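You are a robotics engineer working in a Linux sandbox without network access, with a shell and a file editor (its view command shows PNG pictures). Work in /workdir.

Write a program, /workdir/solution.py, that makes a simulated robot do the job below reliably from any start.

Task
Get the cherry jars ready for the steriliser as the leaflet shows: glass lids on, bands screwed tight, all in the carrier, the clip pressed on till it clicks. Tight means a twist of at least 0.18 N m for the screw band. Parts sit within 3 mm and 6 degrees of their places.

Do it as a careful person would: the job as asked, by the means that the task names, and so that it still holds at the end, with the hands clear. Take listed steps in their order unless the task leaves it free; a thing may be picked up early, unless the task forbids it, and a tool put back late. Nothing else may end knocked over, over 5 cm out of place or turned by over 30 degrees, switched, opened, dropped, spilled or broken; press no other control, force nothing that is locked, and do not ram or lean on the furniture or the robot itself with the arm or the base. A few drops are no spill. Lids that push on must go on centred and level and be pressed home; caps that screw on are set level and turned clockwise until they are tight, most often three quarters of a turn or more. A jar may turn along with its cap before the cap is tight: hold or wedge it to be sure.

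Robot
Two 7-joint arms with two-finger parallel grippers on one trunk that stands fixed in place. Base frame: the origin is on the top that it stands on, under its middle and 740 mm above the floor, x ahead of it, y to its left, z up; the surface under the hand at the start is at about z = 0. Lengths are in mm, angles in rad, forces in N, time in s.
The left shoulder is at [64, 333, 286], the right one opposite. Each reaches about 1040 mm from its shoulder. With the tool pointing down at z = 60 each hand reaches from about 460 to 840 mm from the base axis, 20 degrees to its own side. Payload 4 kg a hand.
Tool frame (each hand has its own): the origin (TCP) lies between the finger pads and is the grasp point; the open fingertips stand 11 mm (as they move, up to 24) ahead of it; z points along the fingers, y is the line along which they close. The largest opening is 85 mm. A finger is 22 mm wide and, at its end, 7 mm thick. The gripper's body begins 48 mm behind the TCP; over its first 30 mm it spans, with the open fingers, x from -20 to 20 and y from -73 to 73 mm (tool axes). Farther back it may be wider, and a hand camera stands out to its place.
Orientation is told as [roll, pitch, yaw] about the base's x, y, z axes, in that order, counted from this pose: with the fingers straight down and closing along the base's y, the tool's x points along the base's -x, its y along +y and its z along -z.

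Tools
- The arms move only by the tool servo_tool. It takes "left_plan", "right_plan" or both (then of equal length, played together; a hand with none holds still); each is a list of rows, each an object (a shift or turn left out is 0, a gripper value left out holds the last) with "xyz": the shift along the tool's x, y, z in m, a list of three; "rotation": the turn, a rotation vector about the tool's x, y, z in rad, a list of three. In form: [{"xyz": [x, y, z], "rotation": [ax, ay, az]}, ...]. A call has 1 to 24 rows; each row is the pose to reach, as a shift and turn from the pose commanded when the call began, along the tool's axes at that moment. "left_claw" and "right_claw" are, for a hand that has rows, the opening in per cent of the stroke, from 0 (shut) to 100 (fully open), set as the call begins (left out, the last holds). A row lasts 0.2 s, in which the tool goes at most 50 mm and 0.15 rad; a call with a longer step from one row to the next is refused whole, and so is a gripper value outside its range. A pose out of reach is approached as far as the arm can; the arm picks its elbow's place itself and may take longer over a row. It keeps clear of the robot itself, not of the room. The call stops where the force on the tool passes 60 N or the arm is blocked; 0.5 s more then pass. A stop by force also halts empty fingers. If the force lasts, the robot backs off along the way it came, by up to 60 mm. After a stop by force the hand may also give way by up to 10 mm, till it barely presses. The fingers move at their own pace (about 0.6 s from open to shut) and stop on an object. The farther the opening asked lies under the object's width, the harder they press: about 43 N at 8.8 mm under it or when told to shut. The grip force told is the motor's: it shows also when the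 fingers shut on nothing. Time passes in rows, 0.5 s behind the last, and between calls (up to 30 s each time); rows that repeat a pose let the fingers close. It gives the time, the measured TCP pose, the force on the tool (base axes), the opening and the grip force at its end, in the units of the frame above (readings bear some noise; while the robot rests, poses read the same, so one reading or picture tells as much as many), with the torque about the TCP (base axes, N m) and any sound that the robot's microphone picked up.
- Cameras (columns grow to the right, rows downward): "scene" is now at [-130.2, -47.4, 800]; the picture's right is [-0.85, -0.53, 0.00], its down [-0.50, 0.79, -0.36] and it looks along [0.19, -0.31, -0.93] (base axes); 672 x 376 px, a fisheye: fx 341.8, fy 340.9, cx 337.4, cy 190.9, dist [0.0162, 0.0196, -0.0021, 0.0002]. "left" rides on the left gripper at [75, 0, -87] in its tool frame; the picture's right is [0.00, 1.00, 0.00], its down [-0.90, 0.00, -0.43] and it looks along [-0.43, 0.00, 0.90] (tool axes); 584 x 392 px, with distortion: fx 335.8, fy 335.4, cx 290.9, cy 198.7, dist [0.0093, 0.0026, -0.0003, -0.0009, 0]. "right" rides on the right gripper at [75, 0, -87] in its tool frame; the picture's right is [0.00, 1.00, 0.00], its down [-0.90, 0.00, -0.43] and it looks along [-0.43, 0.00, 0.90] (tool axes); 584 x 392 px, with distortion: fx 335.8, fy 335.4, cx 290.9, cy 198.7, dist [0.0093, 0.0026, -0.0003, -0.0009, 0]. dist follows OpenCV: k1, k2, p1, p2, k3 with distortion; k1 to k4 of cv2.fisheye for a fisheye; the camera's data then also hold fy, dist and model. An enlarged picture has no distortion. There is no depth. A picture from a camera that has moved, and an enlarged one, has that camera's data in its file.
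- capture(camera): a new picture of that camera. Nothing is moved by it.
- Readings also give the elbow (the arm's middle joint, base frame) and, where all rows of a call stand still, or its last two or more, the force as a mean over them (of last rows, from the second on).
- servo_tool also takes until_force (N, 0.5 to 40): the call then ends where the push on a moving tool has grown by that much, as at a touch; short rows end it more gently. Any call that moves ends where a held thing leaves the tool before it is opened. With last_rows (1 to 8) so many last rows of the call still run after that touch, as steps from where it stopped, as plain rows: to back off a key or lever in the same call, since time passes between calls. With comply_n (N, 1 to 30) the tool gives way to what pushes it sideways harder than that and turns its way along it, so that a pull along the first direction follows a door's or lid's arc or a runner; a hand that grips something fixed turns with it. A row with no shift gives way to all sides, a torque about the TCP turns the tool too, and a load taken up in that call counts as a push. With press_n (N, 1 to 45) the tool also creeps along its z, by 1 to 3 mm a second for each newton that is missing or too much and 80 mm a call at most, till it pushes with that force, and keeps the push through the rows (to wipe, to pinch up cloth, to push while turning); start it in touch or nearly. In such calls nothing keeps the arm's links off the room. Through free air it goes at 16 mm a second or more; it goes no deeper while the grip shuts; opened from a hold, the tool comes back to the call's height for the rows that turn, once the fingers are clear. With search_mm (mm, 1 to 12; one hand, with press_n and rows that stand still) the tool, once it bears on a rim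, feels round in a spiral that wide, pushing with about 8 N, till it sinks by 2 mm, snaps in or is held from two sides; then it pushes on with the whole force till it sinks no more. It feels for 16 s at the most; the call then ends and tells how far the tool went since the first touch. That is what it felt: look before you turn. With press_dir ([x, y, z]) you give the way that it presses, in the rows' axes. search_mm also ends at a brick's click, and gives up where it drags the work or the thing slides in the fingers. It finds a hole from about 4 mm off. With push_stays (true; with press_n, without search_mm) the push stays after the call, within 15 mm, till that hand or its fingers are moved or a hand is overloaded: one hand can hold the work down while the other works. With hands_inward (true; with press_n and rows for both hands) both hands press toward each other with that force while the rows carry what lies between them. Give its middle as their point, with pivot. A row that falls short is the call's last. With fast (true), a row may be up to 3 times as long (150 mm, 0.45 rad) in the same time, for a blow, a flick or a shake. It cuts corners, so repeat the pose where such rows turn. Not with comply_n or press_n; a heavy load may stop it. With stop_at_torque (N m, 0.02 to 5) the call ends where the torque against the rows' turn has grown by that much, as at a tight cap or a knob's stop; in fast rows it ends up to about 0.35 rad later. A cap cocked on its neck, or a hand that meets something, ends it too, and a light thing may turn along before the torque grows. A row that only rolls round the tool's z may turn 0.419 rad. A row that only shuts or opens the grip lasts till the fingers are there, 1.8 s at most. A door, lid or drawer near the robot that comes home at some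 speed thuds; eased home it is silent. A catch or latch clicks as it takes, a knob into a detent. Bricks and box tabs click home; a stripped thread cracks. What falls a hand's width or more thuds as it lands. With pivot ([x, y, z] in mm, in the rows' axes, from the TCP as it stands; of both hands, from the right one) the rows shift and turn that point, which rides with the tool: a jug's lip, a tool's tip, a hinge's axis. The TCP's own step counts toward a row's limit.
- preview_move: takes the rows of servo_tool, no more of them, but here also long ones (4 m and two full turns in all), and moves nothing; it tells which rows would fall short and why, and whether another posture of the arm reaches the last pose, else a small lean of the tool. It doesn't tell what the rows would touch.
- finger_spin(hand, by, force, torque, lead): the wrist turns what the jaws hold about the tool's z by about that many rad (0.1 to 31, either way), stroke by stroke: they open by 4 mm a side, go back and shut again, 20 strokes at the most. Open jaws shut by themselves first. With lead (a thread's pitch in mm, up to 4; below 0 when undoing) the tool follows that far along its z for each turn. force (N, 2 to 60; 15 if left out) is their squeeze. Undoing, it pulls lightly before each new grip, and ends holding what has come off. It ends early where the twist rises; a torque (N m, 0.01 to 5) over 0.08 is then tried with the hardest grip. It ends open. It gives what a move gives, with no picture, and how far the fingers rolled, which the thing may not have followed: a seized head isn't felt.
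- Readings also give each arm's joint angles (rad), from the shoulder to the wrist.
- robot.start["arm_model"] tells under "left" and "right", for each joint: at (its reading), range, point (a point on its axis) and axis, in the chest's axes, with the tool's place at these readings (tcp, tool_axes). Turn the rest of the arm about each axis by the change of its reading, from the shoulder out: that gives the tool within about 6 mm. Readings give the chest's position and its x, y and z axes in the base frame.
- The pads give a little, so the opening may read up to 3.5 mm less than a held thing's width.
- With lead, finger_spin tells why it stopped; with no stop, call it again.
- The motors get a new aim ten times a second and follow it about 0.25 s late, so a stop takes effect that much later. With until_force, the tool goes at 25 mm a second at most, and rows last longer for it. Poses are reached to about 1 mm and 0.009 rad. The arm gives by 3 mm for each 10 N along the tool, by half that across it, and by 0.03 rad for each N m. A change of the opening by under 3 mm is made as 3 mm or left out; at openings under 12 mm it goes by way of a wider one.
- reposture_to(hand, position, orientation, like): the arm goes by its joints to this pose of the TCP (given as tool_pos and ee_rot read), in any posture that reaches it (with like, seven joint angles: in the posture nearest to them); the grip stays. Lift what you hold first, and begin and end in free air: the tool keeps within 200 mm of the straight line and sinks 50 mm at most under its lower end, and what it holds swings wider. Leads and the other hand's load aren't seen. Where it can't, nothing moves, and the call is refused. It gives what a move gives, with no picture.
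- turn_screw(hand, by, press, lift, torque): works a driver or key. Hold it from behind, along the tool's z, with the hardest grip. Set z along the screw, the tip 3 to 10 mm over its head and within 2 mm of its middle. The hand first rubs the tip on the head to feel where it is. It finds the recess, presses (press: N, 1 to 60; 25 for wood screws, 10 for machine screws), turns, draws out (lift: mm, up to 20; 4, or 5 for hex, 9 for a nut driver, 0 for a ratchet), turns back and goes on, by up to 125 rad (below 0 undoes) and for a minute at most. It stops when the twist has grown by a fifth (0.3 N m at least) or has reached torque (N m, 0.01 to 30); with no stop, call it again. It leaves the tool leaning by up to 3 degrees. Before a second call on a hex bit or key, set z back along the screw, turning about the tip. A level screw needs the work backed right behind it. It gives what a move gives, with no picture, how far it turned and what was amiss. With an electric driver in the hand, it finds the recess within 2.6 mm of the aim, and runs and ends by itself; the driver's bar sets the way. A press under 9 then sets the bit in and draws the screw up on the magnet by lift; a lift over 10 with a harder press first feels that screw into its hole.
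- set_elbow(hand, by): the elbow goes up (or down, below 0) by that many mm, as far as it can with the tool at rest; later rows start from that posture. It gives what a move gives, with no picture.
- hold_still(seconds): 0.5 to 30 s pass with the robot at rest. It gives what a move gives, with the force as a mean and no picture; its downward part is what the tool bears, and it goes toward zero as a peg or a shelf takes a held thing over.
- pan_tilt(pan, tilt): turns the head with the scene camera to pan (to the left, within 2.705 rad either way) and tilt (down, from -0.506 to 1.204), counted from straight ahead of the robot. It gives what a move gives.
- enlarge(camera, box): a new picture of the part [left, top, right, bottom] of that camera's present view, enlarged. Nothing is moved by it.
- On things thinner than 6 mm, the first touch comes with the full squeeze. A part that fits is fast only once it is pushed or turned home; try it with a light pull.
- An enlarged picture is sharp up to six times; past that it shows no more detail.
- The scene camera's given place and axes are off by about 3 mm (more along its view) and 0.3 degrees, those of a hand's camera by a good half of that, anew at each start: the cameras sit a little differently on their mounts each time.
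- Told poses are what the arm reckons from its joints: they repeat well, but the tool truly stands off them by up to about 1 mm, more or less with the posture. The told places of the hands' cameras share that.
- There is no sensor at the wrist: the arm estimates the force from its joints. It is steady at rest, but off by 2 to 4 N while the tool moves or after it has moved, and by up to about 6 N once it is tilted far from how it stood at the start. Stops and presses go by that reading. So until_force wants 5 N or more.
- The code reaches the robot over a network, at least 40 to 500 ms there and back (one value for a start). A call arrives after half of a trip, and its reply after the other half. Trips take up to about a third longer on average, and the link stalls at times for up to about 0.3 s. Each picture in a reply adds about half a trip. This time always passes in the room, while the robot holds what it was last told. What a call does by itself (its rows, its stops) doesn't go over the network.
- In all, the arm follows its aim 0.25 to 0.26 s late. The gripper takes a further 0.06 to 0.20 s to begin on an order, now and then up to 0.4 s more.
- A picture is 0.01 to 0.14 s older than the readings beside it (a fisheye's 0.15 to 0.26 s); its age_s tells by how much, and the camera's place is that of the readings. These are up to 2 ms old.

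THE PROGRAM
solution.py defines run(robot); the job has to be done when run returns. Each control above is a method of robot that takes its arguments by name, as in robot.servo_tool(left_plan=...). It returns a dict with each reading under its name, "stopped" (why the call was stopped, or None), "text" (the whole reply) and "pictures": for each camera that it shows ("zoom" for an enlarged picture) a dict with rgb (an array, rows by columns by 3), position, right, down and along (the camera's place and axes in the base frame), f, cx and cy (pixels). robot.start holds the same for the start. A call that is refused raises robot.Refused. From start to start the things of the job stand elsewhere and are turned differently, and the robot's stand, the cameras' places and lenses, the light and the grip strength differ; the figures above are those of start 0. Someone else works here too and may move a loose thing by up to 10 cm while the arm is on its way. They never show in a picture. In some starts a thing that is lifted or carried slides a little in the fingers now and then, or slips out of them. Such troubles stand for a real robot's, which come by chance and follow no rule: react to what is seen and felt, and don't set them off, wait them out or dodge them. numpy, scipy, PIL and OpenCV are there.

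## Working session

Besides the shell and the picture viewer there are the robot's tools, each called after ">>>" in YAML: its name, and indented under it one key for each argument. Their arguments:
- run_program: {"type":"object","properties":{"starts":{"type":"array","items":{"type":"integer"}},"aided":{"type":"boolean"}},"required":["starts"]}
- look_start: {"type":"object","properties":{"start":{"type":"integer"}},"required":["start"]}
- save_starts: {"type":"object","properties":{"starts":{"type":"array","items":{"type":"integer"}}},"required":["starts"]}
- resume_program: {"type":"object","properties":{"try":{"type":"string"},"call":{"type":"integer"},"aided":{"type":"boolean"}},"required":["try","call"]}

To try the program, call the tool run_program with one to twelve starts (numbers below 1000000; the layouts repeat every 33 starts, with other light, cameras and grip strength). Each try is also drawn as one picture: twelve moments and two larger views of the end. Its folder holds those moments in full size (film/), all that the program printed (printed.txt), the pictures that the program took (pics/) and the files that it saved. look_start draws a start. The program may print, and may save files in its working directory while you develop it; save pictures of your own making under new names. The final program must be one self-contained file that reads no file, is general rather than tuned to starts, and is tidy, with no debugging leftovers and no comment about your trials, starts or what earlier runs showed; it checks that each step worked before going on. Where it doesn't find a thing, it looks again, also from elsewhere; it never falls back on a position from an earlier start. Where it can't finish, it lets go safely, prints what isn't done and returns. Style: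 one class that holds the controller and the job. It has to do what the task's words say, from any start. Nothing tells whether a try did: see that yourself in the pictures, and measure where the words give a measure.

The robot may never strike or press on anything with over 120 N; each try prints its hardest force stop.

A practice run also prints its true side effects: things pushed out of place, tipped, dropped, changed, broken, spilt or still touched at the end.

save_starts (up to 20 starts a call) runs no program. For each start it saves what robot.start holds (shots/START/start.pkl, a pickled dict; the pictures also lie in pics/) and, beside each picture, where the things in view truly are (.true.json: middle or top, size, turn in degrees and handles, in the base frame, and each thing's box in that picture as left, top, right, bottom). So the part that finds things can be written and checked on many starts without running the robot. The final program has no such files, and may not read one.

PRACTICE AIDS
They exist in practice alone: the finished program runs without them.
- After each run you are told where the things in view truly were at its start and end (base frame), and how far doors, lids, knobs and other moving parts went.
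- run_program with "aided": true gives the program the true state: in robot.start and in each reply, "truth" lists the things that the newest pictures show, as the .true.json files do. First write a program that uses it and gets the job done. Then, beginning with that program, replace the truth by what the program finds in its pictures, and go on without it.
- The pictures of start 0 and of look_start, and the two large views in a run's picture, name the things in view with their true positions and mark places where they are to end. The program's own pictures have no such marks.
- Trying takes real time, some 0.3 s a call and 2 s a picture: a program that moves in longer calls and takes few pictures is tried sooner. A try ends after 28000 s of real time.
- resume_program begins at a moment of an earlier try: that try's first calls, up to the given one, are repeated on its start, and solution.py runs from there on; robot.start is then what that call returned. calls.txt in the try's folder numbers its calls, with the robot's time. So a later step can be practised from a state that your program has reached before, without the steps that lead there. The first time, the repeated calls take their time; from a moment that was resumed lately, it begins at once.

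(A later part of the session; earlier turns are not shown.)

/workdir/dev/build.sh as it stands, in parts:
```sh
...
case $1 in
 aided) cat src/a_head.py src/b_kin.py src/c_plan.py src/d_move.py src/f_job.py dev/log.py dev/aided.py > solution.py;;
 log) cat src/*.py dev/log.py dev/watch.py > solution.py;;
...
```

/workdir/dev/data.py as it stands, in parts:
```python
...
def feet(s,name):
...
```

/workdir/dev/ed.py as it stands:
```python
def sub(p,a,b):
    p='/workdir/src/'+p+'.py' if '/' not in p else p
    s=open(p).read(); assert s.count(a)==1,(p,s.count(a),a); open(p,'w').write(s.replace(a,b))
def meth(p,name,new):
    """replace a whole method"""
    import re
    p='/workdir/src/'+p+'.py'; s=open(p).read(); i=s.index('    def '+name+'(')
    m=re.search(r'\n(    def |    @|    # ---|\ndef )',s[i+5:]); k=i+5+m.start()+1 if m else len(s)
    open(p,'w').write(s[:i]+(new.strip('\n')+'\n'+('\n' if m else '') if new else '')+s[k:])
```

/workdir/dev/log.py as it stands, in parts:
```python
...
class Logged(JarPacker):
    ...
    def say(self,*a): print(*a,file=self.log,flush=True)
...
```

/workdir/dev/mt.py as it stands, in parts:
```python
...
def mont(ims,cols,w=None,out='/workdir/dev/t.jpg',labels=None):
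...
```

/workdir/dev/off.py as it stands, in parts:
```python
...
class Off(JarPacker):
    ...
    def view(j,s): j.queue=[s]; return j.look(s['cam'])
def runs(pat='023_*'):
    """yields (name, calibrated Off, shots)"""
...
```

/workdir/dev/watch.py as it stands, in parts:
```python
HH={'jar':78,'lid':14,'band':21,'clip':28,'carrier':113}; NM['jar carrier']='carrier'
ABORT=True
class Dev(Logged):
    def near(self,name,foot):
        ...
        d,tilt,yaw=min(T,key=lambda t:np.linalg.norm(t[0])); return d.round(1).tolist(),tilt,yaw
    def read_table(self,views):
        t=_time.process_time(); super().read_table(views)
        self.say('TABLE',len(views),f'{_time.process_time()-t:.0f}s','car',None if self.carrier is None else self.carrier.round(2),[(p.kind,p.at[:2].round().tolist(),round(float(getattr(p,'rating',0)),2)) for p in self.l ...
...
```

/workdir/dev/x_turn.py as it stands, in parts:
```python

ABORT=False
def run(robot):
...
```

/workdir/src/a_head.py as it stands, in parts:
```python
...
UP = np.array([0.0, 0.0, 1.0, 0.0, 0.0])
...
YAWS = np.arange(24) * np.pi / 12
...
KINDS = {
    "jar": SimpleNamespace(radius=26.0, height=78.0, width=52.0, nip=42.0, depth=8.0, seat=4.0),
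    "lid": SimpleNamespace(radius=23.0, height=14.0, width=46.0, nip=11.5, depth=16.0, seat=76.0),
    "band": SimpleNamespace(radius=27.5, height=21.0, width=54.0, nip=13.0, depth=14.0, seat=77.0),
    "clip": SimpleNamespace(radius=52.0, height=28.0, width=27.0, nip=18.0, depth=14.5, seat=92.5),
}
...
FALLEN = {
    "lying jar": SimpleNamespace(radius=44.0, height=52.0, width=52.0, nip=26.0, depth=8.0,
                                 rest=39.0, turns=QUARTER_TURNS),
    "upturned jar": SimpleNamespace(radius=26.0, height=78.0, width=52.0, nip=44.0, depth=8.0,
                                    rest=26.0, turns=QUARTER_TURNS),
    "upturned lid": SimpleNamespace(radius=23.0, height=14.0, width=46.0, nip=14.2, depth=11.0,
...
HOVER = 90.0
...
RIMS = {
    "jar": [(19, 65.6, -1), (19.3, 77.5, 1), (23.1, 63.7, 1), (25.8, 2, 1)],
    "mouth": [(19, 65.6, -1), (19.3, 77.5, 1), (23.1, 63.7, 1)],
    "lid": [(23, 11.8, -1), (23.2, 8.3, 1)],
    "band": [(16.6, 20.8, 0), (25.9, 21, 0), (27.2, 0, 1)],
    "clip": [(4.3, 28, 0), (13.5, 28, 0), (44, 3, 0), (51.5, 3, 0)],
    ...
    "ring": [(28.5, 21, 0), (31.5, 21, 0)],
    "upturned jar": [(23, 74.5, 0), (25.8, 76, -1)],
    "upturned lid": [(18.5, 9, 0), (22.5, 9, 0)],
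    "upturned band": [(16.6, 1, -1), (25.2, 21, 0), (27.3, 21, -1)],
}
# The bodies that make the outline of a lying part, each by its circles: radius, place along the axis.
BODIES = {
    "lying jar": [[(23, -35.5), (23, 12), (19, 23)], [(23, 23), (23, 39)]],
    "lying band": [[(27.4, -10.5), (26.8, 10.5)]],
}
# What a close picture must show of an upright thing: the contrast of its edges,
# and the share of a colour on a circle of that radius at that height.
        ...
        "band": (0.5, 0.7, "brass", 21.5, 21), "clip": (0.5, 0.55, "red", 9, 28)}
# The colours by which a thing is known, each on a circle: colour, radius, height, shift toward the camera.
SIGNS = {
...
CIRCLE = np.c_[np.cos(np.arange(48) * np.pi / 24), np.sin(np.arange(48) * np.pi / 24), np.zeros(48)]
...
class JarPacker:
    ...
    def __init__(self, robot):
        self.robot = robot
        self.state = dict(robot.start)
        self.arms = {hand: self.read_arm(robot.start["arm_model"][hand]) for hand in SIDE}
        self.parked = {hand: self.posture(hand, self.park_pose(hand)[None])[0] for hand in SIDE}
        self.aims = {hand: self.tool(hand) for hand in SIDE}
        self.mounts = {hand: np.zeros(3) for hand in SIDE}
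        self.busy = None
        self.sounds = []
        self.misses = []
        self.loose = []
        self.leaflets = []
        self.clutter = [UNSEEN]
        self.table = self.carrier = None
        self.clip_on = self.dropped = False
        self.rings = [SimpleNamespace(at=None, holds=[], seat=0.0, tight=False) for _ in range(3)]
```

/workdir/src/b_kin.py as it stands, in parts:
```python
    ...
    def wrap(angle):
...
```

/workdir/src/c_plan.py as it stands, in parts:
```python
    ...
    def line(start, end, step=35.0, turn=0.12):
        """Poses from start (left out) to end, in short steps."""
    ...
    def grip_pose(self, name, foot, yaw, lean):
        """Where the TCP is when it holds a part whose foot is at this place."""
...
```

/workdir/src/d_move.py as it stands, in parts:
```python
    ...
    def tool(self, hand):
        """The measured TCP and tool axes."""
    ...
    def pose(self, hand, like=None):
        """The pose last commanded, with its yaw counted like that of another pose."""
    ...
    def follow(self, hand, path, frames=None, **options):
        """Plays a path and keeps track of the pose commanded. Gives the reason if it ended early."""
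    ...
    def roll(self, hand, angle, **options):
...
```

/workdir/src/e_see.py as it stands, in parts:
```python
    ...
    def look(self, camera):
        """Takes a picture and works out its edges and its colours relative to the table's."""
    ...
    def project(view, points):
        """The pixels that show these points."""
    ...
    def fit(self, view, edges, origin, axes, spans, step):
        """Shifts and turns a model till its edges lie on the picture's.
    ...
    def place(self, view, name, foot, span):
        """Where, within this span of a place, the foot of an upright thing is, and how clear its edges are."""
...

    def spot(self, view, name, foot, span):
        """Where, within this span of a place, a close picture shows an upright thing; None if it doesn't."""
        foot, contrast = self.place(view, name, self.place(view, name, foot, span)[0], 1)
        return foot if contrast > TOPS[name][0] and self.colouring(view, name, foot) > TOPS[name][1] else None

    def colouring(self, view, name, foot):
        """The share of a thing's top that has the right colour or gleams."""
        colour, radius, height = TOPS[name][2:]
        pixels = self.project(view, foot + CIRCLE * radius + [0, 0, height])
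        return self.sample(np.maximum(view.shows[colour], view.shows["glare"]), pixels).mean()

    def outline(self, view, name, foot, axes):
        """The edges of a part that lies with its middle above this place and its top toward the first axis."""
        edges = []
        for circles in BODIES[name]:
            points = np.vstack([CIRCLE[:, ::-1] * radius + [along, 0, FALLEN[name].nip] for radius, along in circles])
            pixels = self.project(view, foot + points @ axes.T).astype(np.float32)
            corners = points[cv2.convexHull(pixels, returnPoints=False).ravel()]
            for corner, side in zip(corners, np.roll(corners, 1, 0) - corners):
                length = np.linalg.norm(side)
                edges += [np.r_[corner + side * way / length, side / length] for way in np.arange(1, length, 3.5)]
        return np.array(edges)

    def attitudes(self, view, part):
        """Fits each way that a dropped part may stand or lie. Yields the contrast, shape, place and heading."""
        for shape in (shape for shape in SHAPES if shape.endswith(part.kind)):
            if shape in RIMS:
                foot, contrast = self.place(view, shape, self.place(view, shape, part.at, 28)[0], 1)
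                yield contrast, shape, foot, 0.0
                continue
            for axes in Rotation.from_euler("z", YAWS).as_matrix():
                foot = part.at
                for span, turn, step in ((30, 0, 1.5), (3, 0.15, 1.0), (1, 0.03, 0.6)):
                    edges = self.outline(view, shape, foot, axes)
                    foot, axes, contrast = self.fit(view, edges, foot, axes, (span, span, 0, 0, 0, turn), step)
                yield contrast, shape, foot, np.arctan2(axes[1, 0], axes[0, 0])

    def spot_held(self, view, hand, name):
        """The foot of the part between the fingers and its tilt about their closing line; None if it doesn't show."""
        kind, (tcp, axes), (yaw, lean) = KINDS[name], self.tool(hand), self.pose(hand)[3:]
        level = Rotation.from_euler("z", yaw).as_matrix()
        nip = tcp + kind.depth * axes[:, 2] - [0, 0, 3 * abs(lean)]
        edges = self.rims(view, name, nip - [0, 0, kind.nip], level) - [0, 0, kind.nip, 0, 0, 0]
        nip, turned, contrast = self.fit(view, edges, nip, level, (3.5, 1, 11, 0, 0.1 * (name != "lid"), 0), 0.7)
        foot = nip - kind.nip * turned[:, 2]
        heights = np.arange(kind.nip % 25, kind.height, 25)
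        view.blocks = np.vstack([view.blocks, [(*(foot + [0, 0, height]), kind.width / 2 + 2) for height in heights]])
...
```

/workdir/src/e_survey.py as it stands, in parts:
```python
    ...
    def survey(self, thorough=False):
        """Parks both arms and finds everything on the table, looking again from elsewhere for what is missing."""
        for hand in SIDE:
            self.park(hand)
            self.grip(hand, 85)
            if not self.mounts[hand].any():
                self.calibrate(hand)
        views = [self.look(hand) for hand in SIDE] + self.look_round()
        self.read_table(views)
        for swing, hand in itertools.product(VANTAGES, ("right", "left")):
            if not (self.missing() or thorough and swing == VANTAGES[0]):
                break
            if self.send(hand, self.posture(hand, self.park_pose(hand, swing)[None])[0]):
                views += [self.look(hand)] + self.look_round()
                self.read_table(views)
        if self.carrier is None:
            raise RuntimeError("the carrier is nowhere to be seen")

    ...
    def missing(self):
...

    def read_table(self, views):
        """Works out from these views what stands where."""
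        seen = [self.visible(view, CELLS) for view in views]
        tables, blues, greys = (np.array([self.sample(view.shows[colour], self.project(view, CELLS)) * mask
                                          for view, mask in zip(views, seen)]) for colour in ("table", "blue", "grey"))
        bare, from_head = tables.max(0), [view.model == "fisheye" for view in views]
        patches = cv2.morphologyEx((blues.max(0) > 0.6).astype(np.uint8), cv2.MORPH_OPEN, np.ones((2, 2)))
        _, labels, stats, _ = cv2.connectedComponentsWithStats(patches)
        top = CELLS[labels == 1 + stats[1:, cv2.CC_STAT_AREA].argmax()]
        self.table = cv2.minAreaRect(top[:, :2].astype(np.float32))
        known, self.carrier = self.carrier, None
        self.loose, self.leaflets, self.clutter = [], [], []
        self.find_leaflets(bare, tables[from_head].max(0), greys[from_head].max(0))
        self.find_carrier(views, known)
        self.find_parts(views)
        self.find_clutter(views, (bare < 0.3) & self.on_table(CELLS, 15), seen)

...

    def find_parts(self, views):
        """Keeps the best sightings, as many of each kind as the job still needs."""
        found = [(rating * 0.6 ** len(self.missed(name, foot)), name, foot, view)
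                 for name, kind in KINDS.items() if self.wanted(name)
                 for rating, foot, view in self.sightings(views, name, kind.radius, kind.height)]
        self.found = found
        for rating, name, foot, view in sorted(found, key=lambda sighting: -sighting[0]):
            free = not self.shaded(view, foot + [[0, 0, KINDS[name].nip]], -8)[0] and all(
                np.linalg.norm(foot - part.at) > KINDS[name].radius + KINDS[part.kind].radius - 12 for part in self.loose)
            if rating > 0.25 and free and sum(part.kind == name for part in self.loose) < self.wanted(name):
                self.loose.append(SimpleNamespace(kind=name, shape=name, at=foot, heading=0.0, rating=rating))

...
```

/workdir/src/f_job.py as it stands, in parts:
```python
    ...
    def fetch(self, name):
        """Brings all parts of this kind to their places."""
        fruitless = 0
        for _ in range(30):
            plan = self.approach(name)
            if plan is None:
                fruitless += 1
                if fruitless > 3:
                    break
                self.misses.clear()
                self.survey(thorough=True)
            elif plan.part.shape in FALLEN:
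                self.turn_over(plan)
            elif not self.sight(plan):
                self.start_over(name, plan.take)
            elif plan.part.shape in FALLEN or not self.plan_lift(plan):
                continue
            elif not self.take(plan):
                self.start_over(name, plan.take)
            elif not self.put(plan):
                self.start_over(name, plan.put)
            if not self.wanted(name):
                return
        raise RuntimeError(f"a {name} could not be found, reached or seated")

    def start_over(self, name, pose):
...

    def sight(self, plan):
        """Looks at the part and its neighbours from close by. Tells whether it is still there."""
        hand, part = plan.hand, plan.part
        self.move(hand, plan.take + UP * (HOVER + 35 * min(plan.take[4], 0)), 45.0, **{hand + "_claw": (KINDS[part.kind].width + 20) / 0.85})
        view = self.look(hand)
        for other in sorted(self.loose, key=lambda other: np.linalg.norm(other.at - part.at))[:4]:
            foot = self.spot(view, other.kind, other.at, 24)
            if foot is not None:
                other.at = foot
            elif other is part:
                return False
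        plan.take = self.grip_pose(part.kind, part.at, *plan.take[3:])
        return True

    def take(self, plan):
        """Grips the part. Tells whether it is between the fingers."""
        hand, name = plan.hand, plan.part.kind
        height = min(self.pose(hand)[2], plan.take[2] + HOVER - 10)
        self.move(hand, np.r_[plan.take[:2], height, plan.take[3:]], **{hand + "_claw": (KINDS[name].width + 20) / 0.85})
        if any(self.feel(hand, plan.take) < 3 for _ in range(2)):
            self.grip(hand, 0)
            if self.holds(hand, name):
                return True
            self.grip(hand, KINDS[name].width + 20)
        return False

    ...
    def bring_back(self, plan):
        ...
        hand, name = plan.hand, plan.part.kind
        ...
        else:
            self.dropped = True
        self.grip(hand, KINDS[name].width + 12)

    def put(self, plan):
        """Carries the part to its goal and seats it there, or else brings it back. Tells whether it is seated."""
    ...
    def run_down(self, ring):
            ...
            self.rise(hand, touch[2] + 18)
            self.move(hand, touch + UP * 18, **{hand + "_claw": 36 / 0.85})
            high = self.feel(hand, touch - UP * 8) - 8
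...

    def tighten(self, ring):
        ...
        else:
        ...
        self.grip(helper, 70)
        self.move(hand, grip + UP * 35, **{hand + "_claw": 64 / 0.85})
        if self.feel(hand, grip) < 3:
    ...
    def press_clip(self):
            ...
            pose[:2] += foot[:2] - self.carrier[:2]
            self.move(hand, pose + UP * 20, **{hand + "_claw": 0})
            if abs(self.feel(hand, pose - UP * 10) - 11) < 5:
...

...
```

```bash
cd /workdir && cat > /tmp/c2.py <<'E'
import sys; sys.path.insert(0,'/workdir/dev')
from off import *
ims=[];lab=[]
for name,j,S in runs('033_*'):
    S={s['n']:s for s in S}
    for l in open(f'runs/{name}/log.txt'):
        if l.startswith('CLOSE') and 'lying jar' in l and int(l.split()[1]) in(219,227,292,193,266,258):
            _,n,a,k,h,x,y=l.split(); v=j.view(S[int(n)]); at=np.array([float(x),float(y),0]); A=Rotation.from_euler('z',float(h)).as_matrix()
            e=j.outline(v,'lying jar',at,A); at,A,c=j.fit(v,e,at,A,(3,3,0,0,0,.05),.6)
            u=j.project(v,at+[0,0,26]).astype(int); r=85; K=3
            for src in(v.rgb,np.dstack([v.shows['red'],v.shows['glare'],v.shows['table']])*255):
                im=np.pad(src,((100,100),(100,100),(0,0)))[u[1]+100-r:u[1]+100+r,u[0]+100-r:u[0]+100+r]; im=cv2.resize(im.astype(np.uint8),None,fx=K,fy=K,interpolation=cv2.INTER_CUBIC)
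                for q in j.project(v,at+e[:,:3]@A.T): cv2.circle(im,tuple(((q-u+r+.5)*K).astype(int).tolist()),1,(255,255,0),-1)
                ims.append(im); lab.append(n)
mont(ims,4,450,labels=lab)
E
python /tmp/c2.py; sleep 100; cat /tmp/up.txt
```

```text
jar
  40
  (0.15, '118', 83, -0.7, [0.54, 0.38, 0.32])
  (0.15, '118', 169, -0.6, [0.56, 0.41, 0.35])
  (0.16, '118', 104, -0.7, [0.53, 0.37, 0.32])
  (0.17, '118', 36, 0.2, [0.66, 0.42, 0.49])
  (0.17, '118', 190, 0.2, [0.64, 0.45, 0.47])
  (0.17, '122', 20, -0.0, [0.6, 0.36, 0.42])
  (0.17, '125', 53, 0.0, [0.59, 0.38, 0.42])
  median
  (0.21, '127', 36, -0.0, [0.62, 0.36, 0.41])
lid
  39
  (0.17, '121', 86, -0.0, [0.5, 0.33])
  (0.19, '119', 90, -0.0, [0.49, 0.3])
  (0.19, '120', 74, 0.0, [0.49, 0.3])
  (0.19, '121', 101, 0.0, [0.52, 0.33])
  (0.19, '126', 102, 0.2, [0.49, 0.3])
  (0.2, '126', 120, -0.3, [0.51, 0.31])
  (0.21, '116', 90, 0.0, [0.52, 0.31])
  median
  (0.27, '124', 87, -0.0, [0.56, 0.28])
band
  36
  (0.14, '117', 119, 0.2, [0.72, 0.46, 0.58])
  (0.14, '120', 142, 0.0, [0.71, 0.46, 0.57])
  (0.14, '121', 148, 0.0, [0.73, 0.44, 0.59])
  (0.14, '126', 236, 0.3, [0.72, 0.5, 0.58])
  (0.15, '120', 159, 0.0, [0.7, 0.43, 0.55])
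  (0.15, '125', 114, -0.0, [0.68, 0.44, 0.53])
  (0.15, '125', 144, -0.0, [0.7, 0.45, 0.55])
  median
  (0.17, '116', 192, 0.2, [0.74, 0.43, 0.57])
```

View /workdir/dev/t.jpg

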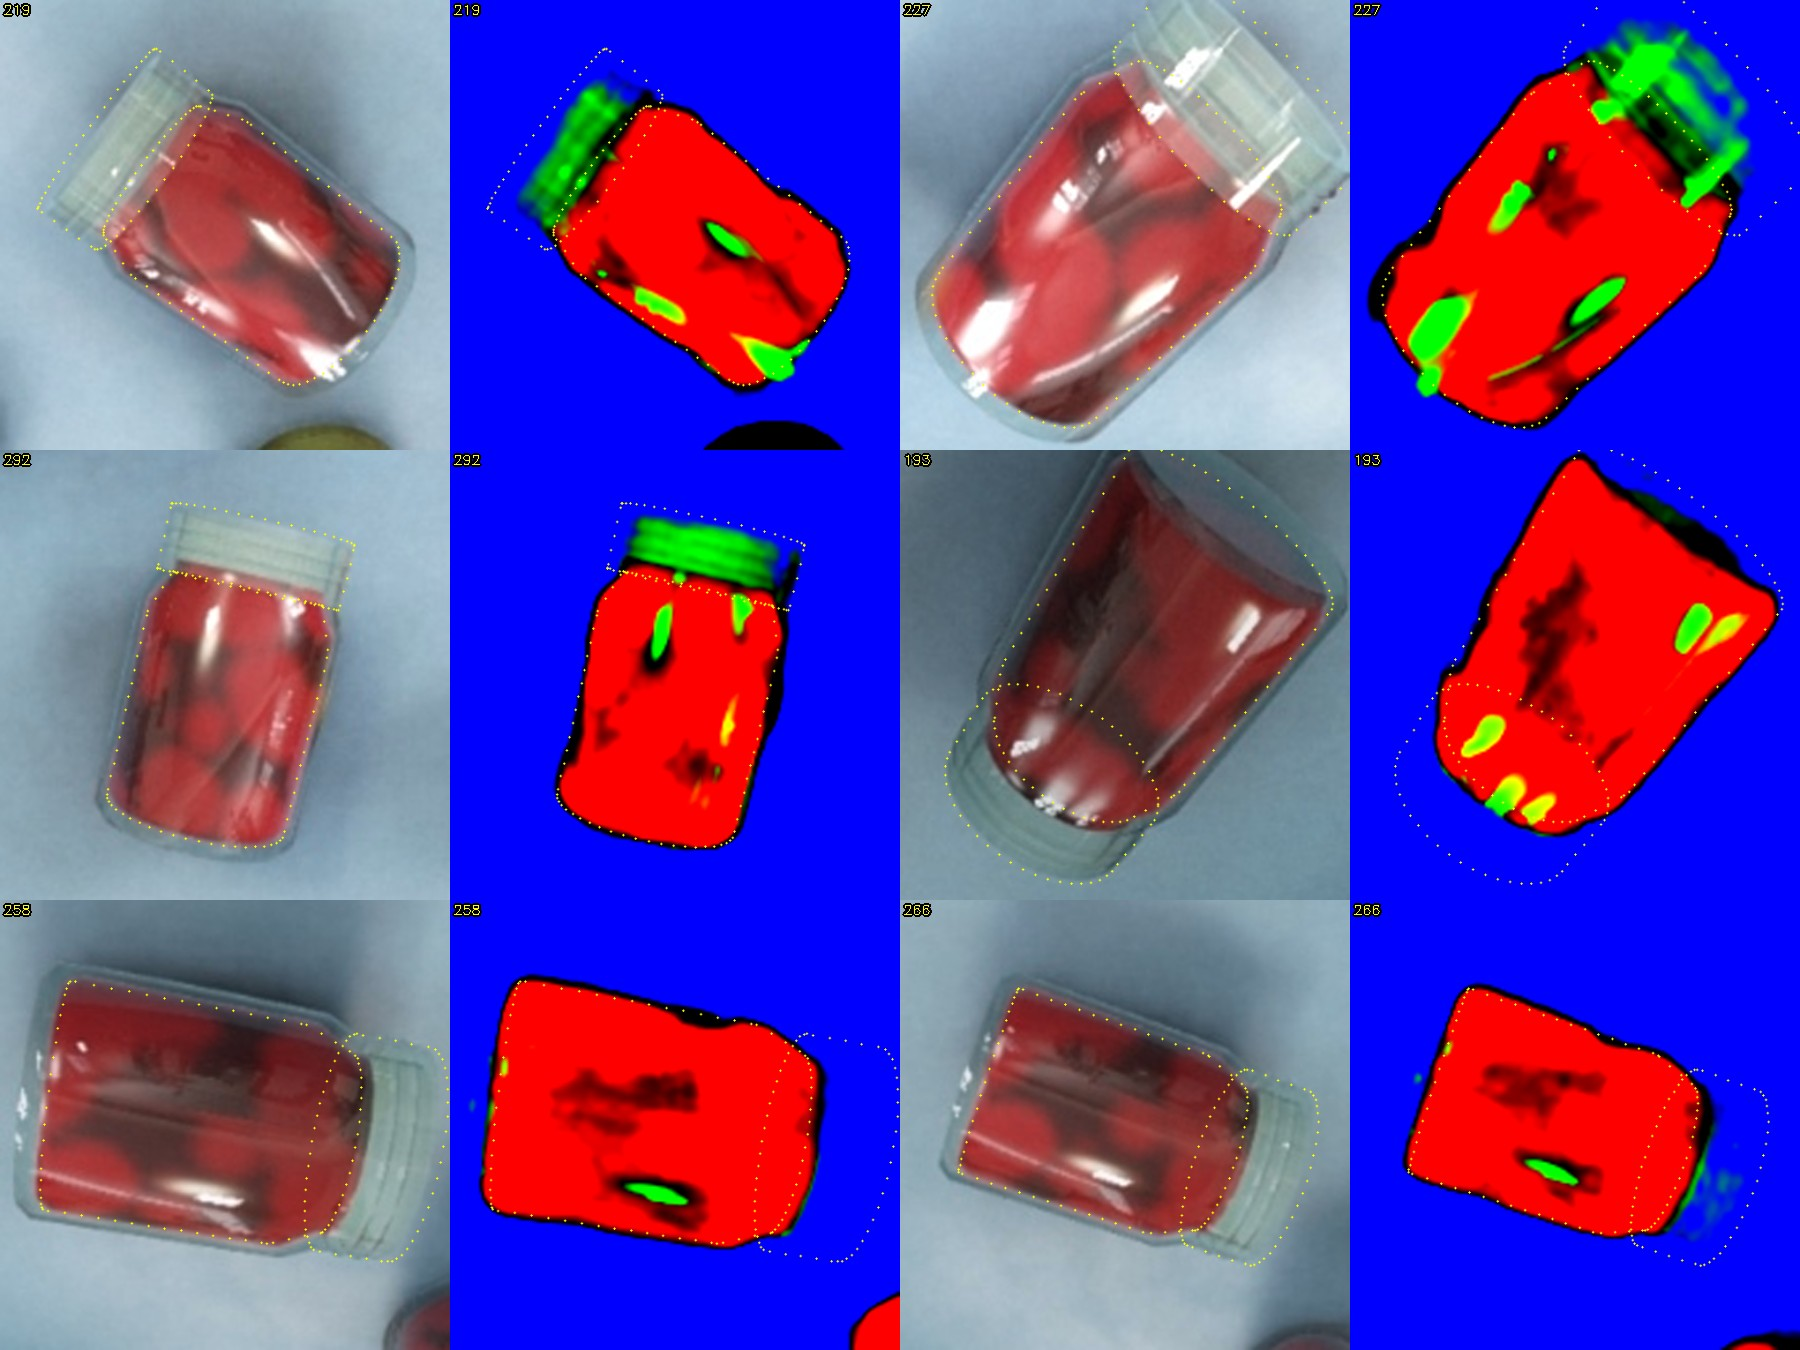

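```bash
cd /workdir && cat > /tmp/c3.py <<'E'
import sys; sys.path.insert(0,'/workdir/dev')
from off import *
D=[]
for name,j,S in runs('033_*'):
    S={s['n']:s for s in S}
    for l in open(f'runs/{name}/log.txt'):
        if l.startswith('CLOSE'):
            _,n,a,k,h,x,y=l.split(); D.append((a+' '+k,j,j.view(S[int(n)]),np.array([float(x),float(y),0]),Rotation.from_euler('z',float(h)).as_matrix()))
def ev(shape,p):
    if shape in BODIES: BODIES[shape]=[[tuple(r) for r in p.reshape(-1,2)]]
    else: RIMS[shape]=[(*r,o[2]) for r,o in zip(p.reshape(-1,2),RIMS[shape])]
    return np.mean([j.fit(v,j.outline(v,s,at,A),at,A,(3,3,0,0,0,.02),1)[2] if s in BODIES else j.place(v,s,at,2)[1] for s,j,v,at,A in D if s==shape])
for shape,p in(('lying jar',[23,-35.5,23,12,19,23]),('upturned jar',[23,74.5,25.8,76]),('upturned lid',[18.5,9,22.5,9]),('upturned band',[16.6,1,25.2,21,27.3,21])):
    p=np.array(p,float); b=ev(shape,p); print(shape,b)
    for st in(1,1,.5,.5,.25):
        for i in range(len(p)):
            for d in(st,-st):
                q=p.copy(); q[i]+=d; c=ev(shape,q)
                if c>b+.001: p,b=q,c
    print(p,b)
E
python /tmp/c3.py
```

```text
lying jar 0.6357371623006096
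[ 22.  -35.5  23.   12.   19.   23. ] 0.6516321660305536
upturned jar 0.5706280383271904
[22.  74.5 25.8 76. ] 0.6354055686267532
upturned lid 0.6794820166533396
[19.  10.5 23.   8.5] 0.7172524742111875
upturned band 0.7221077948941987
[17.1   2.   25.45 23.   26.3  20.5 ] 0.7611517467499885
```

```bash
cd /workdir && python - <<'E'
import sys; sys.path.insert(0,'/workdir/dev')
from ed import *
sub('a_head','''    "upturned jar": [(23, 74.5, 0), (25.8, 76, -1)],
    "upturned lid": [(18.5, 9, 0), (22.5, 9, 0)],
    "upturned band": [(16.6, 1, -1), (25.2, 21, 0), (27.3, 21, -1)],
}
# The bodies that make the outline of a lying part, each by its circles: radius, place along the axis.
BODIES = {
    "lying jar": [[(23, -35.5), (23, 12), (19, 23)], [(23, 23), (23, 39)]],
    "lying band": [[(27.4, -10.5), (26.8, 10.5)]],
}
''','''    "upturned jar": [(22, 74.5, 0), (25.8, 76, -1)],
    "upturned lid": [(19, 10.5, 0), (23, 8.5, 0)],
    "upturned band": [(17, 2, -1), (25.2, 21, 0), (27.3, 21, -1)],
}
# The circles that span the outline of a lying part: radius, and place along its axis from its middle.
BODIES = {"lying jar": [(22, -35.5), (23, 12), (19, 23)], "lying band": [(27.4, -10.5), (26.8, 10.5)]}
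''')
meth('e_see','outline','''
    def outline(self, view, name, foot, axes):
        """The edges of a part that lies with its middle above this place and its top along the first axis."""
        points = np.vstack([CIRCLE[:, ::-1] * radius + [along, 0, FALLEN[name].nip] for radius, along in BODIES[name]])
        pixels = self.project(view, foot + points @ axes.T).astype(np.float32)
        corners = points[cv2.convexHull(pixels, returnPoints=False).ravel()]
        sides = np.roll(corners, 1, 0) - corners
        return np.array([np.r_[corner + side * way / length, side / length]
                         for corner, side, length in zip(corners, sides, np.linalg.norm(sides, axis=1))
                         for way in np.arange(1, length, 3)])
''')
E
export OMP_NUM_THREADS=1; (timeout 560 python dev/evalfall.py '026_*' > /tmp/up.txt 2>&1 &) ; python dev/evalfall.py f; sleep 130; cat /tmp/up.txt
```

```text
42 upturned lid {'lid': 0.66, 'upt': 0.7} [-1.  0.]  0s
46 upturned lid {'lid': 0.66, 'upt': 0.73} [ 0. -0.]  0s
50 upturned lid {'lid': 0.68, 'upt': 0.69} [-0.  1.]  0s
123 lying band {'ban': 0.31, 'lyi': 0.68, 'upt': 0.3} [ 0. -0.] -0.01 1s
127 lying band {'ban': 0.38, 'lyi': 0.69, 'upt': 0.42} [0. 1.] 0.0 1s
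131 lying band {'ban': 0.38, 'lyi': 0.65, 'upt': 0.35} [0. 0.] -0.01 1s
157 upturned band {'ban': 0.5, 'lyi': 0.48, 'upt': 0.75} [ 0. -0.]  1s
161 upturned band {'ban': 0.58, 'lyi': 0.55, 'upt': 0.72} [-2. -1.]  1s
165 upturned band {'ban': 0.64, 'lyi': 0.55, 'upt': 0.71} [-2.  0.]  1s
219 lying jar {'jar': 0.4, 'lyi': 0.59, 'upt': 0.44} [-0.  1.] 0.02 1s
223 lying jar {'jar': 0.41, 'lyi': 0.68, 'upt': 0.42} [-0.  1.] 0.0 1s
227 lying jar {'jar': 0.37, 'lyi': 0.57, 'upt': 0.33} [-1. -0.] 0.01 1s
253 upturned jar {'jar': 0.37, 'lyi': 0.49, 'upt': 0.61} [-1.  0.]  1s
257 upturned jar {'jar': 0.38, 'lyi': 0.47, 'upt': 0.63} [0. 0.]  1s
261 upturned jar {'jar': 0.34, 'lyi': 0.47, 'upt': 0.57} [-0.  1.]  1s
288 lying jar {'jar': 0.4, 'lyi': 0.61, 'upt': 0.39} [-9.  9.] 3.14 1s
292 lying jar {'jar': 0.48, 'lyi': 0.68, 'upt': 0.38} [ 2. -0.] 0.01 1s
296 lying jar {'jar': 0.43, 'lyi': 0.66, 'upt': 0.42} [ 2. -0.] 0.01 1s
42 upturned lid {'lid': 0.68, 'upt': 0.72} [1. 1.]  0s
46 upturned lid {'lid': 0.68, 'upt': 0.72} [0. 1.]  0s
50 upturned lid {'lid': 0.68, 'upt': 0.74} [1. 0.]  0s
100 lying band {'ban': 0.4, 'lyi': 0.62, 'upt': 0.36} [ 0. -0.] 0.01 1s
104 lying band {'ban': 0.41, 'lyi': 0.67, 'upt': 0.49} [0. 0.] -0.01 1s
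108 lying band {'ban': 0.31, 'lyi': 0.68, 'upt': 0.28} [0. 0.] 0.0 1s
134 upturned band {'ban': 0.6, 'lyi': 0.53, 'upt': 0.72} [1. 1.]  1s
138 upturned band {'ban': 0.63, 'lyi': 0.53, 'upt': 0.71} [-1. -1.]  1s
142 upturned band {'ban': 0.64, 'lyi': 0.5, 'upt': 0.71} [ 1. -0.]  1s
189 lying jar {'jar': 0.43, 'lyi': 0.72, 'upt': 0.43} [ 1. -3.] 0.01 1s
193 lying jar {'jar': 0.36, 'lyi': 0.59, 'upt': 0.38} [ 1. -3.] -0.01 1s
197 lying jar {'jar': 0.37, 'lyi': 0.7, 'upt': 0.43} [ 1. -1.] -0.01 1s
221 upturned jar {'jar': 0.42, 'lyi': 0.48, 'upt': 0.67} [-1.  0.]  1s
225 upturned jar {'jar': 0.43, 'lyi': 0.5, 'upt': 0.66} [-1. -0.]  1s
229 upturned jar {'jar': 0.42, 'lyi': 0.48, 'upt': 0.67} [-1.  1.]  1s
258 lying jar {'jar': 0.36, 'lyi': 0.65, 'upt': 0.44} [-0.  2.] -0.0 1s
262 lying jar {'jar': 0.44, 'lyi': 0.7, 'upt': 0.43} [-1.  1.] -0.01 1s
266 lying jar {'jar': 0.39, 'lyi': 0.69, 'upt': 0.44} [-0.  1.] 0.01 1s
jar
  40
  (0.07, '118', 169, -0.6, [0.56, 0.49, 0.38])
  (0.08, '118', 83, -0.7, [0.54, 0.45, 0.34])
  (0.08, '118', 104, -0.7, [0.53, 0.45, 0.34])
  (0.12, '122', 20, -0.0, [0.6, 0.48, 0.42])
  (0.12, '122', 52, -0.2, [0.66, 0.54, 0.43])
  (0.12, '124', 55, 0.0, [0.61, 0.49, 0.42])
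  (0.12, '125', 53, 0.0, [0.59, 0.47, 0.41])
  median
  (0.17, '116', 20, -0.0, [0.69, 0.51, 0.44])
lid
  39
  (0.17, '119', 90, -0.0, [0.49, 0.32])
  (0.17, '121', 86, -0.0, [0.5, 0.33])
  (0.18, '120', 74, 0.0, [0.49, 0.31])
  (0.18, '126', 102, 0.2, [0.49, 0.31])
  (0.19, '121', 101, 0.0, [0.52, 0.33])
  (0.19, '126', 120, -0.3, [0.51, 0.32])
  (0.2, '126', 163, 0.2, [0.53, 0.33])
  median
  (0.25, '127', 83, -0.0, [0.57, 0.32])
band
  36
  (0.13, '117', 119, 0.2, [0.72, 0.46, 0.59])
  (0.13, '121', 148, 0.0, [0.73, 0.44, 0.6])
  (0.13, '126', 236, 0.3, [0.72, 0.5, 0.59])
  (0.14, '120', 142, 0.0, [0.71, 0.46, 0.57])
  (0.14, '127', 118, 0.2, [0.71, 0.43, 0.58])
  (0.14, '127', 135, 0.0, [0.71, 0.43, 0.57])
  (0.15, '120', 159, 0.0, [0.7, 0.43, 0.55])
  median
  (0.16, '124', 192, -0.0, [0.66, 0.45, 0.5])
```

```bash
cd /workdir && python - <<'E'
import sys; sys.path.insert(0,'/workdir/dev')
from ed import *
s=open('src/a_head.py').read()
i=s.index('# What a close picture must show'); k=s.index('# The colours by which')
s=s[:i]+'''# What a close picture must show of a thing: the contrast of its edges,
# and the share of a colour on a circle of that radius at that height.
TOPS = {
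    "jar": (0.45, 0.7, "red", 16, 50),
    "mouth": (0.5, 0.35, "red", 12, 64),
    "lid": (0.33, 0.7, "pale", 17, 14),
    "band": (0.5, 0.7, "brass", 21.5, 21),
    "clip": (0.5, 0.55, "red", 9, 28),
    "lying jar": (0.52, 0.6, "red", 12, 35),
    "upturned jar": (0.5, 0.6, "red", 16, 74),
    "upturned lid": (0.5, 0.5, "red", 20.7, 9),
    "lying band": (0.54, 0.6, "brass", 6, 53),
    "upturned band": (0.6, 0.6, "brass", 24, 21),
}
'''+s[k:]
open('src/a_head.py','w').write(s)
sub('a_head','''        self.clip_on = self.dropped = False
''','''        self.upset = set()
        self.clip_on = False
''')
meth('e_see','spot','''
    def spot(self, view, name, foot, span):
        """Where, within this span of a place, a close picture shows an upright thing; None if it doesn't."""
        foot, contrast = self.place(view, name, self.place(view, name, foot, span)[0], 1)
        return foot if self.convincing(view, name, foot, contrast) else None

    def convincing(self, view, name, foot, contrast):
        return contrast > TOPS[name][0] and self.colouring(view, name, foot) > TOPS[name][1]
''')
meth('e_see','attitudes','''
    def attitudes(self, view, part):
        """Fits each way that a part may lie after a fall. Yields the contrast, shape, place and heading."""
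        for shape in (shape for shape in FALLEN if shape.endswith(part.kind)):
            if shape in RIMS:
                foot, contrast = self.place(view, shape, self.place(view, shape, part.at, 28)[0], 1)
                yield contrast, shape, foot, 0.0
                continue
            for axes in Rotation.from_euler("z", YAWS).as_matrix():
                foot = part.at
                for span, turn, step in ((32, 0, 1.5), (4, 0.15, 1.0), (1, 0.03, 0.6)):
                    edges = self.outline(view, shape, foot, axes)
                    foot, axes, contrast = self.fit(view, edges, foot, axes, (span, span, 0, 0, 0, turn), step)
                yield contrast, shape, foot, np.arctan2(axes[1, 0], axes[0, 0])

    def spot_fallen(self, view, part):
        """Tells whether a close picture shows that the part has fallen over, and takes note how it lies."""
        best = self.place(view, part.kind, part.at, 28)[1] - 0.04
        for contrast, shape, foot, heading in list(self.attitudes(view, part)):
            if contrast > best and self.convincing(view, shape, foot, contrast):
                best, part.shape, part.at, part.heading = contrast, shape, foot, heading
        return part.shape in FALLEN
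''')
meth('f_job','sight','''
    def sight(self, plan):
        """Looks at the part and its neighbours from close by. Tells whether it is still there."""
        hand, part = plan.hand, plan.part
        self.move(hand, plan.take + UP * (HOVER + 35 * min(plan.take[4], 0)), 45.0, KINDS[part.kind].width + 20)
        view = self.look(hand)
        if part.kind in self.upset and self.spot_fallen(view, part):
            return True
        standing = [other for other in self.loose if other.shape in KINDS]
        for other in sorted(standing, key=lambda other: np.linalg.norm(other.at - part.at))[:4]:
            foot = self.spot(view, other.kind, other.at, 24)
            if foot is not None:
                other.at = foot
            elif other is part:
                return False
        plan.take = self.grip_pose(part.kind, part.at, *plan.take[3:])
        return True
''')
meth('d_move','move','''
    def move(self, hand, pose, step=35.0, opening=None, **options):
        """Goes straight to a pose. Gives the reason if it ended early, else None."""
        if opening is not None:
            options[hand + "_claw"] = opening / 0.85
        return self.follow(hand, self.line(self.pose(hand, pose), pose, step), **options)
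''')
sub('f_job','''plan.take[3:]], **{hand + "_claw": (KINDS[name].width + 20) / 0.85})''','''plan.take[3:]], opening=KINDS[name].width + 20)''')
sub('f_job','''**{hand + "_claw": 36 / 0.85}''','opening=36')
sub('f_job','''**{hand + "_claw": 64 / 0.85}''','opening=64')
sub('f_job','''**{hand + "_claw": 0}''','opening=0')
sub('f_job','''        else:
            self.dropped = True
''','')
sub('f_job','''            elif not self.take(plan):
                self.start_over(name, plan.take)
            elif not self.put(plan):
                self.start_over(name, plan.put)
''','''            elif not self.take(plan):
                self.upset.add(name)
                self.start_over(name, plan.take)
            elif not self.put(plan):
                self.upset.add(name)
                self.start_over(name, plan.put)
''')
sub('e_survey','''                self.read_table(views)
        if self.carrier is None:''','''                self.read_table(views)
        if self.missing():
            self.read_table(views, 0.1)
        if self.carrier is None:''')
sub('e_survey','''    def read_table(self, views):
        """Works out from these views what stands where."""''','''    def read_table(self, views, least=0.25):
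        """Works out from these views what stands where; a part has to show with this rating at least."""''')
sub('e_survey','self.find_parts(views)','self.find_parts(views, least)')
sub('e_survey','def find_parts(self, views):','def find_parts(self, views, least):')
sub('e_survey','rating > 0.25','rating > least')
sub('/workdir/dev/watch.py','''    def read_table(self,views):
        t=_time.process_time(); super().read_table(views)''','''    def spot_fallen(self,view,part):
        r=super().spot_fallen(view,part)
        if r: self.say('EVENT fallen',part.shape,part.at.round(),round(float(part.heading),2),'true',self.near(part.kind,part.at))
        return r
    def read_table(self,views,*a):
        t=_time.process_time(); super().read_table(views,*a)''')
sub('/workdir/dev/watch.py','ABORT=True','ABORT=False')
E
grep -n _claw src/*.py
cat > /tmp/c4.py <<'E'
import sys; sys.path.insert(0,'/workdir/dev')
from off import *
for name,j,S in runs('033_*'):
    S={s['n']:s for s in S}
    for l in open(f'runs/{name}/log.txt'):
        if l.startswith('CLOSE'):
            _,n,a,k,h,x,y=l.split(); v=j.view(S[int(n)]); at=np.array([float(x),float(y),0]); p=SimpleNamespace(kind=k,shape=k,at=at+[14,-12,0],heading=0); j.spot_fallen(v,p)
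            print(n,p.shape==a+' '+k,p.shape,round(j.colouring(v,p.shape,p.at),2),round(float(j.wrap(p.heading-float(h))),1) if a=='lying' else '',end=' | ')
print()
for pat in('032_*','025_*','026_*'):
  R=[]
  for name,j,S in runs(pat):
    for s in S:
        if 'sight' not in s['who'] or abs(s['s'][s['cam']+'_width']-72)>1: continue
        v=j.view(s); p,A=j.tool(s['cam']); at=(p+8*A[:,2])*[1,1,0]
        f,c=j.place(v,'jar',j.place(v,'jar',at,24)[0],1); e=min([np.hypot(*(t[:2]-f[:2]))+t[4] for t in feet(s,'jar')],default=99)
        R.append((name[-3:],s['n'],round(float(j.pose(s['cam'])[4]),1),round(float(c),2),round(float(j.colouring(v,'jar',f)),2),round(float(e))))
  print(pat,len(R),[r for r in R if r[3]<.55 or r[4]<.85 or r[5]>3])
E
python /tmp/c4.py; cat dev/stats.py; python dev/stats.py '0[23][26]_*'
```

```text
src/d_move.py:60:            options[hand + "_claw"] = opening / 0.85
src/d_move.py:68:        self.call("servo_tool", **{hand + "_plan": [{}], hand + "_claw": min(100.0, opening / 0.85)})
42 False lid 0.36  | 46 False lid 0.38  | 50 False lid 0.35  | 123 True lying band 1.0 -0.0 | 127 True lying band 1.0 0.0 | 131 True lying band 1.0 -0.0 | 157 True upturned band 0.84  | 161 True upturned band 1.0  | 165 True upturned band 1.0  | 219 True lying jar 0.95 0.0 | 223 True lying jar 0.95 0.0 | 227 True lying jar 0.92 0.0 | 253 True upturned jar 0.9  | 257 True upturned jar 0.88  | 261 True upturned jar 0.93  | 288 True lying jar 0.97 0.0 | 292 True lying jar 0.95 0.0 | 296 True lying jar 0.93 0.0 | 42 False lid 0.36  | 46 False lid 0.37  | 50 False lid 0.38  | 100 True lying band 1.0 0.0 | 104 True lying band 1.0 -0.0 | 108 True lying band 1.0 -0.0 | 134 True upturned band 1.0  | 138 True upturned band 1.0  | 142 True upturned band 1.0  | 189 True lying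 jar 0.92 0.0 | 193 True lying jar 0.89 -0.0 | 197 True lying jar 0.96 -0.0 | 221 True upturned jar 0.98  | 225 True upturned jar 0.98  | 229 True upturned jar 1.0  | 258 True lying jar 0.8 -0.0 | 262 True lying jar 0.85 -0.0 | 266 True lying jar 0.84 0.0 | 
032_* 10 [('151', 20, 0.0, 0.7, 0.72, 0), ('151', 37, 0.2, 0.65, 0.79, 0), ('151', 95, -0.7, 0.47, 0.68, 1), ('151', 143, -0.7, 0.48, 0.69, 1), ('159', 21, -0.0, 0.71, 0.7, 1), ('159', 37, 0.2, 0.7, 0.84, 1), ('159', 55, -0.0, 0.69, 0.62, 1), ('159', 103, -0.3, 0.31, 0.36, 54), ('159', 121, -0.3, 0.7, 0.77, 0)]
025_* 16 [('100', 20, 0.0, 0.64, 0.59, 0), ('100', 36, -0.0, 0.61, 0.62, 1), ('100', 59, 0.0, 0.61, 0.59, 0), ('100', 83, -0.3, 0.37, 0.99, 101), ('100', 101, -0.3, 0.41, 0.99, 101), ('100', 154, -0.0, 0.7, 0.71, 0), ('100', 206, 0.3, 0.42, 0.93, 99), ('100', 232, 0.3, 0.46, 0.89, 99), ('100', 318, 0.2, 0.46, 0.94, 98), ('100', 349, 0.3, 0.43, 0.94, 99), ('104', 20, 0.0, 0.7, 0.83, 0), ('104', 39, -0.0, 0.56, 0.61, 0), ('104', 55, 0.0, 0.69, 0.67, 0), ('115', 38, 0.0, 0.65, 0.68, 2), ('115', 54, -0.0, 0.66, 0.83, 1), ('115', 72, 0.0, 0.65, 0.67, 1)]
026_* 42 [('116', 20, -0.0, 0.69, 0.74, 1), ('116', 36, 0.0, 0.68, 0.58, 0), ('116', 54, -0.0, 0.7, 0.75, 0), ('116', 74, -0.0, 0.71, 0.79, 1), ('117', 20, -0.0, 0.6, 0.63, 1), ('117', 39, -0.0, 0.67, 0.68, 0), ('117', 55, 0.0, 0.68, 0.73, 0), ('118', 19, 0.0, 0.7, 0.79, 1), ('118', 83, -0.7, 0.54, 0.73, 1), ('118', 104, -0.7, 0.53, 0.72, 1), ('118', 169, -0.6, 0.56, 0.77, 1), ('118', 190, 0.2, 0.64, 0.73, 1), ('119', 20, -0.0, 0.33, 0.43, 27), ('119', 38, 0.0, 0.66, 0.61, 1), ('119', 54, 0.0, 0.71, 0.8, 0), ('119', 70, 0.0, 0.72, 0.71, 1), ('120', 20, 0.0, 0.66, 0.68, 0), ('120', 38, -0.0, 0.68, 0.65, 1), ('120', 57, 0.0, 0.67, 0.77, 1), ('121', 18, 0.0, 0.66, 0.63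, 0), ('121', 37, -0.0, 0.69, 0.76, 0), ('121', 55, -0.0, 0.73, 0.84, 0), ('122', 20, -0.0, 0.6, 0.65, 1), ('122', 36, -0.0, 0.63, 0.75, 1), ('122', 52, -0.2, 0.66, 0.83, 1), ('123', 74, -0.0, 0.61, 0.67, 0), ('123', 90, -0.0, 0.66, 0.74, 0), ('124', 21, 0.0, 0.38, 0.81, 15), ('124', 39, 0.0, 0.62, 0.7, 1), ('124', 55, 0.0, 0.61, 0.61, 1), ('124', 71, -0.2, 0.66, 0.8, 0), ('125', 19, -0.2, 0.67, 0.73, 0), ('125', 37, -0.0, 0.64, 0.67, 0), ('125', 53, 0.0, 0.59, 0.63, 0), ('126', 21, 0.0, 0.7, 0.66, 1), ('126', 60, 0.0, 0.71, 0.68, 1), ('127', 20, -0.0, 0.63, 0.59, 1), ('127', 36, -0.0, 0.62, 0.69, 1), ('127', 52, -0.0, 0.68, 0.75, 1)]
import re,glob,sys,collections,ast
import numpy as np
D=collections.defaultdict(list)
for f in sorted(sum((glob.glob(f'/workdir/runs/{p}/log.txt') for p in sys.argv[1:]),[])):
    n=0
    for l in open(f):
        if l[0].isdigit(): n=l.split()[0]
        tag=f.split('/')[-2].replace('_start','/')+':'+str(n)
        m=re.match(r'SPOT (\S+) (\S+) (\S+) con (\S+) col (\S+) moved .* true (.*)',l)
        if m and m[6]!='None':
            t=ast.literal_eval(m[6]); D[m[1],m[2],m[3]].append((np.hypot(*t[0][:2]),float(m[4]),tag))
        m=re.match(r"HELD (\S+) \((\S+), 'true', (.*)\)",l)
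        if m and m[3]!='None': t=ast.literal_eval(m[3]); D['held',m[1],'ok'].append((np.hypot(*t[0][:2]),t[0][2],tag))
        m=re.match(r"CARRIER \(.*'true', (.*)\)",l)
        if m and m[1]!='None': t=ast.literal_eval(m[1]); D['carrier','','ok'].append((np.hypot(*t[0][:2]),0,tag))
for k,v in sorted(D.items()):
    e=np.array([x[0] for x in v]); c=np.array([x[1] for x in v])
    print(*k,len(v),'err med/90/max',np.quantile(e,[.5,.9,1]).round(1),'con',np.quantile(c,[0,.5,1]).round(2),[(round(float(x[0]),1),x[2]) for x in sorted(v)[-3:]])
carrier  ok 63 err med/90/max [ 1.3  4.9 10.2] con [0. 0. 0.] [(8.4, '026/118:14'), (8.5, '032/151:15'), (10.2, '026/127:1021')]
confirm band ok 37 err med/90/max [0.7 1.4 1.7] con [0.62 0.67 0.76] [(1.6, '026/119:146'), (1.7, '032/159:248'), (1.7, '026/124:171')]
confirm clip ok 7 err med/90/max [0.8 1.5 1.7] con [0.6  0.63 0.66] [(1.2, '032/159:567'), (1.4, '026/116:1350'), (1.7, '026/121:921')]
confirm lid ok 38 err med/90/max [1.1 2.4 4.4] con [0.48 0.64 0.73] [(3.4, '026/122:116'), (4.0, '026/125:95'), (4.4, '026/119:101')]
confirm mouth ok 43 err med/90/max [0.7 1.3 1.6] con [0.63 0.7  0.76] [(1.4, '026/119:49'), (1.5, '026/126:97'), (1.6, '026/117:31')]
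find_top band ok 114 err med/90/max [0.9 1.5 2.2] con [0.61 0.67 0.73] [(2.1, '026/124:581'), (2.1, '026/124:258'), (2.2, '026/124:711')]
find_top lid ok 36 err med/90/max [1.  1.9 2.9] con [0.47 0.62 0.73] [(2.3, '026/121:137'), (2.8, '026/120:130'), (2.9, '026/125:135')]
find_top mouth NONE 1 err med/90/max [1.8 1.8 1.8] con [0.66 0.66 0.66] [(1.8, '026/118:252')]
find_top mouth ok 36 err med/90/max [0.6 1.4 1.8] con [0.63 0.72 0.78] [(1.4, '026/126:169'), (1.7, '032/159:158'), (1.8, '026/118:297')]
held band ok 37 err med/90/max [0.9 1.5 1.7] con [-2.2 -0.7  1.1] [(1.6, '026/127:181'), (1.6, '026/125:135'), (1.7, '026/125:150')]
held clip ok 7 err med/90/max [0.5 0.8 0.8] con [-1.  -0.4  0.4] [(0.6, '026/124:859'), (0.8, '032/159:562'), (0.8, '026/121:916')]
held jar ok 44 err med/90/max [0.7 1.6 3.4] con [-1.7 -0.7  0.4] [(1.7, '026/125:25'), (1.9, '026/122:58'), (3.4, '032/151:25')]
held lid ok 39 err med/90/max [0.8 1.8 2.2] con [-1.7  0.3  5. ] [(1.9, '026/121:77'), (2.1, '032/159:193'), (2.2, '026/127:109')]
press_clip clip ok 7 err med/90/max [0.9 1.6 1.9] con [0.6  0.64 0.66] [(1.4, '032/159:569'), (1.4, '026/116:1352'), (1.9, '026/121:923')]
sight band NONE 19 err med/90/max [0.9 1.6 3.1] con [0.57 0.73 0.8 ] [(1.5, '026/117:71'), (2.2, '026/123:90'), (3.1, '026/116:159')]
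sight band ok 71 err med/90/max [0.9 1.6 2.5] con [0.67 0.73 0.81] [(2.1, '026/118:246'), (2.1, '026/119:54'), (2.5, '026/126:21')]
sight clip NONE 22 err med/90/max [1.5 2.5 3.2] con [0.5  0.6  0.76] [(2.5, '032/159:21'), (2.6, '026/127:118'), (3.2, '026/119:135')]
sight clip ok 20 err med/90/max [0.9 1.4 2.5] con [0.63 0.68 0.76] [(1.4, '026/121:910'), (1.6, '026/121:71'), (2.5, '026/119:90')]
sight jar NONE 17 err med/90/max [ 1.1 20.1 53.5] con [0.31 0.56 0.64] [(15.6, '026/124:21'), (26.7, '026/119:20'), (53.5, '032/159:103')]
sight jar ok 50 err med/90/max [0.6 1.2 2. ] con [0.56 0.67 0.73] [(1.4, '026/116:20'), (1.5, '026/118:19'), (2.0, '026/119:38')]
sight lid NONE 2 err med/90/max [2.7 4.1 4.5] con [0.46 0.52 0.58] [(0.9, '026/118:19'), (4.5, '026/122:36')]
sight lid ok 65 err med/90/max [0.7 2.1 3.1] con [0.45 0.58 0.71] [(2.7, '026/119:90'), (3.1, '026/118:190'), (3.1, '026/118:246')]
tighten band ok 57 err med/90/max [1.1 1.6 2.1] con [0.61 0.68 0.72] [(1.9, '026/125:1373'), (1.9, '026/119:670'), (2.1, '026/124:849')]
```

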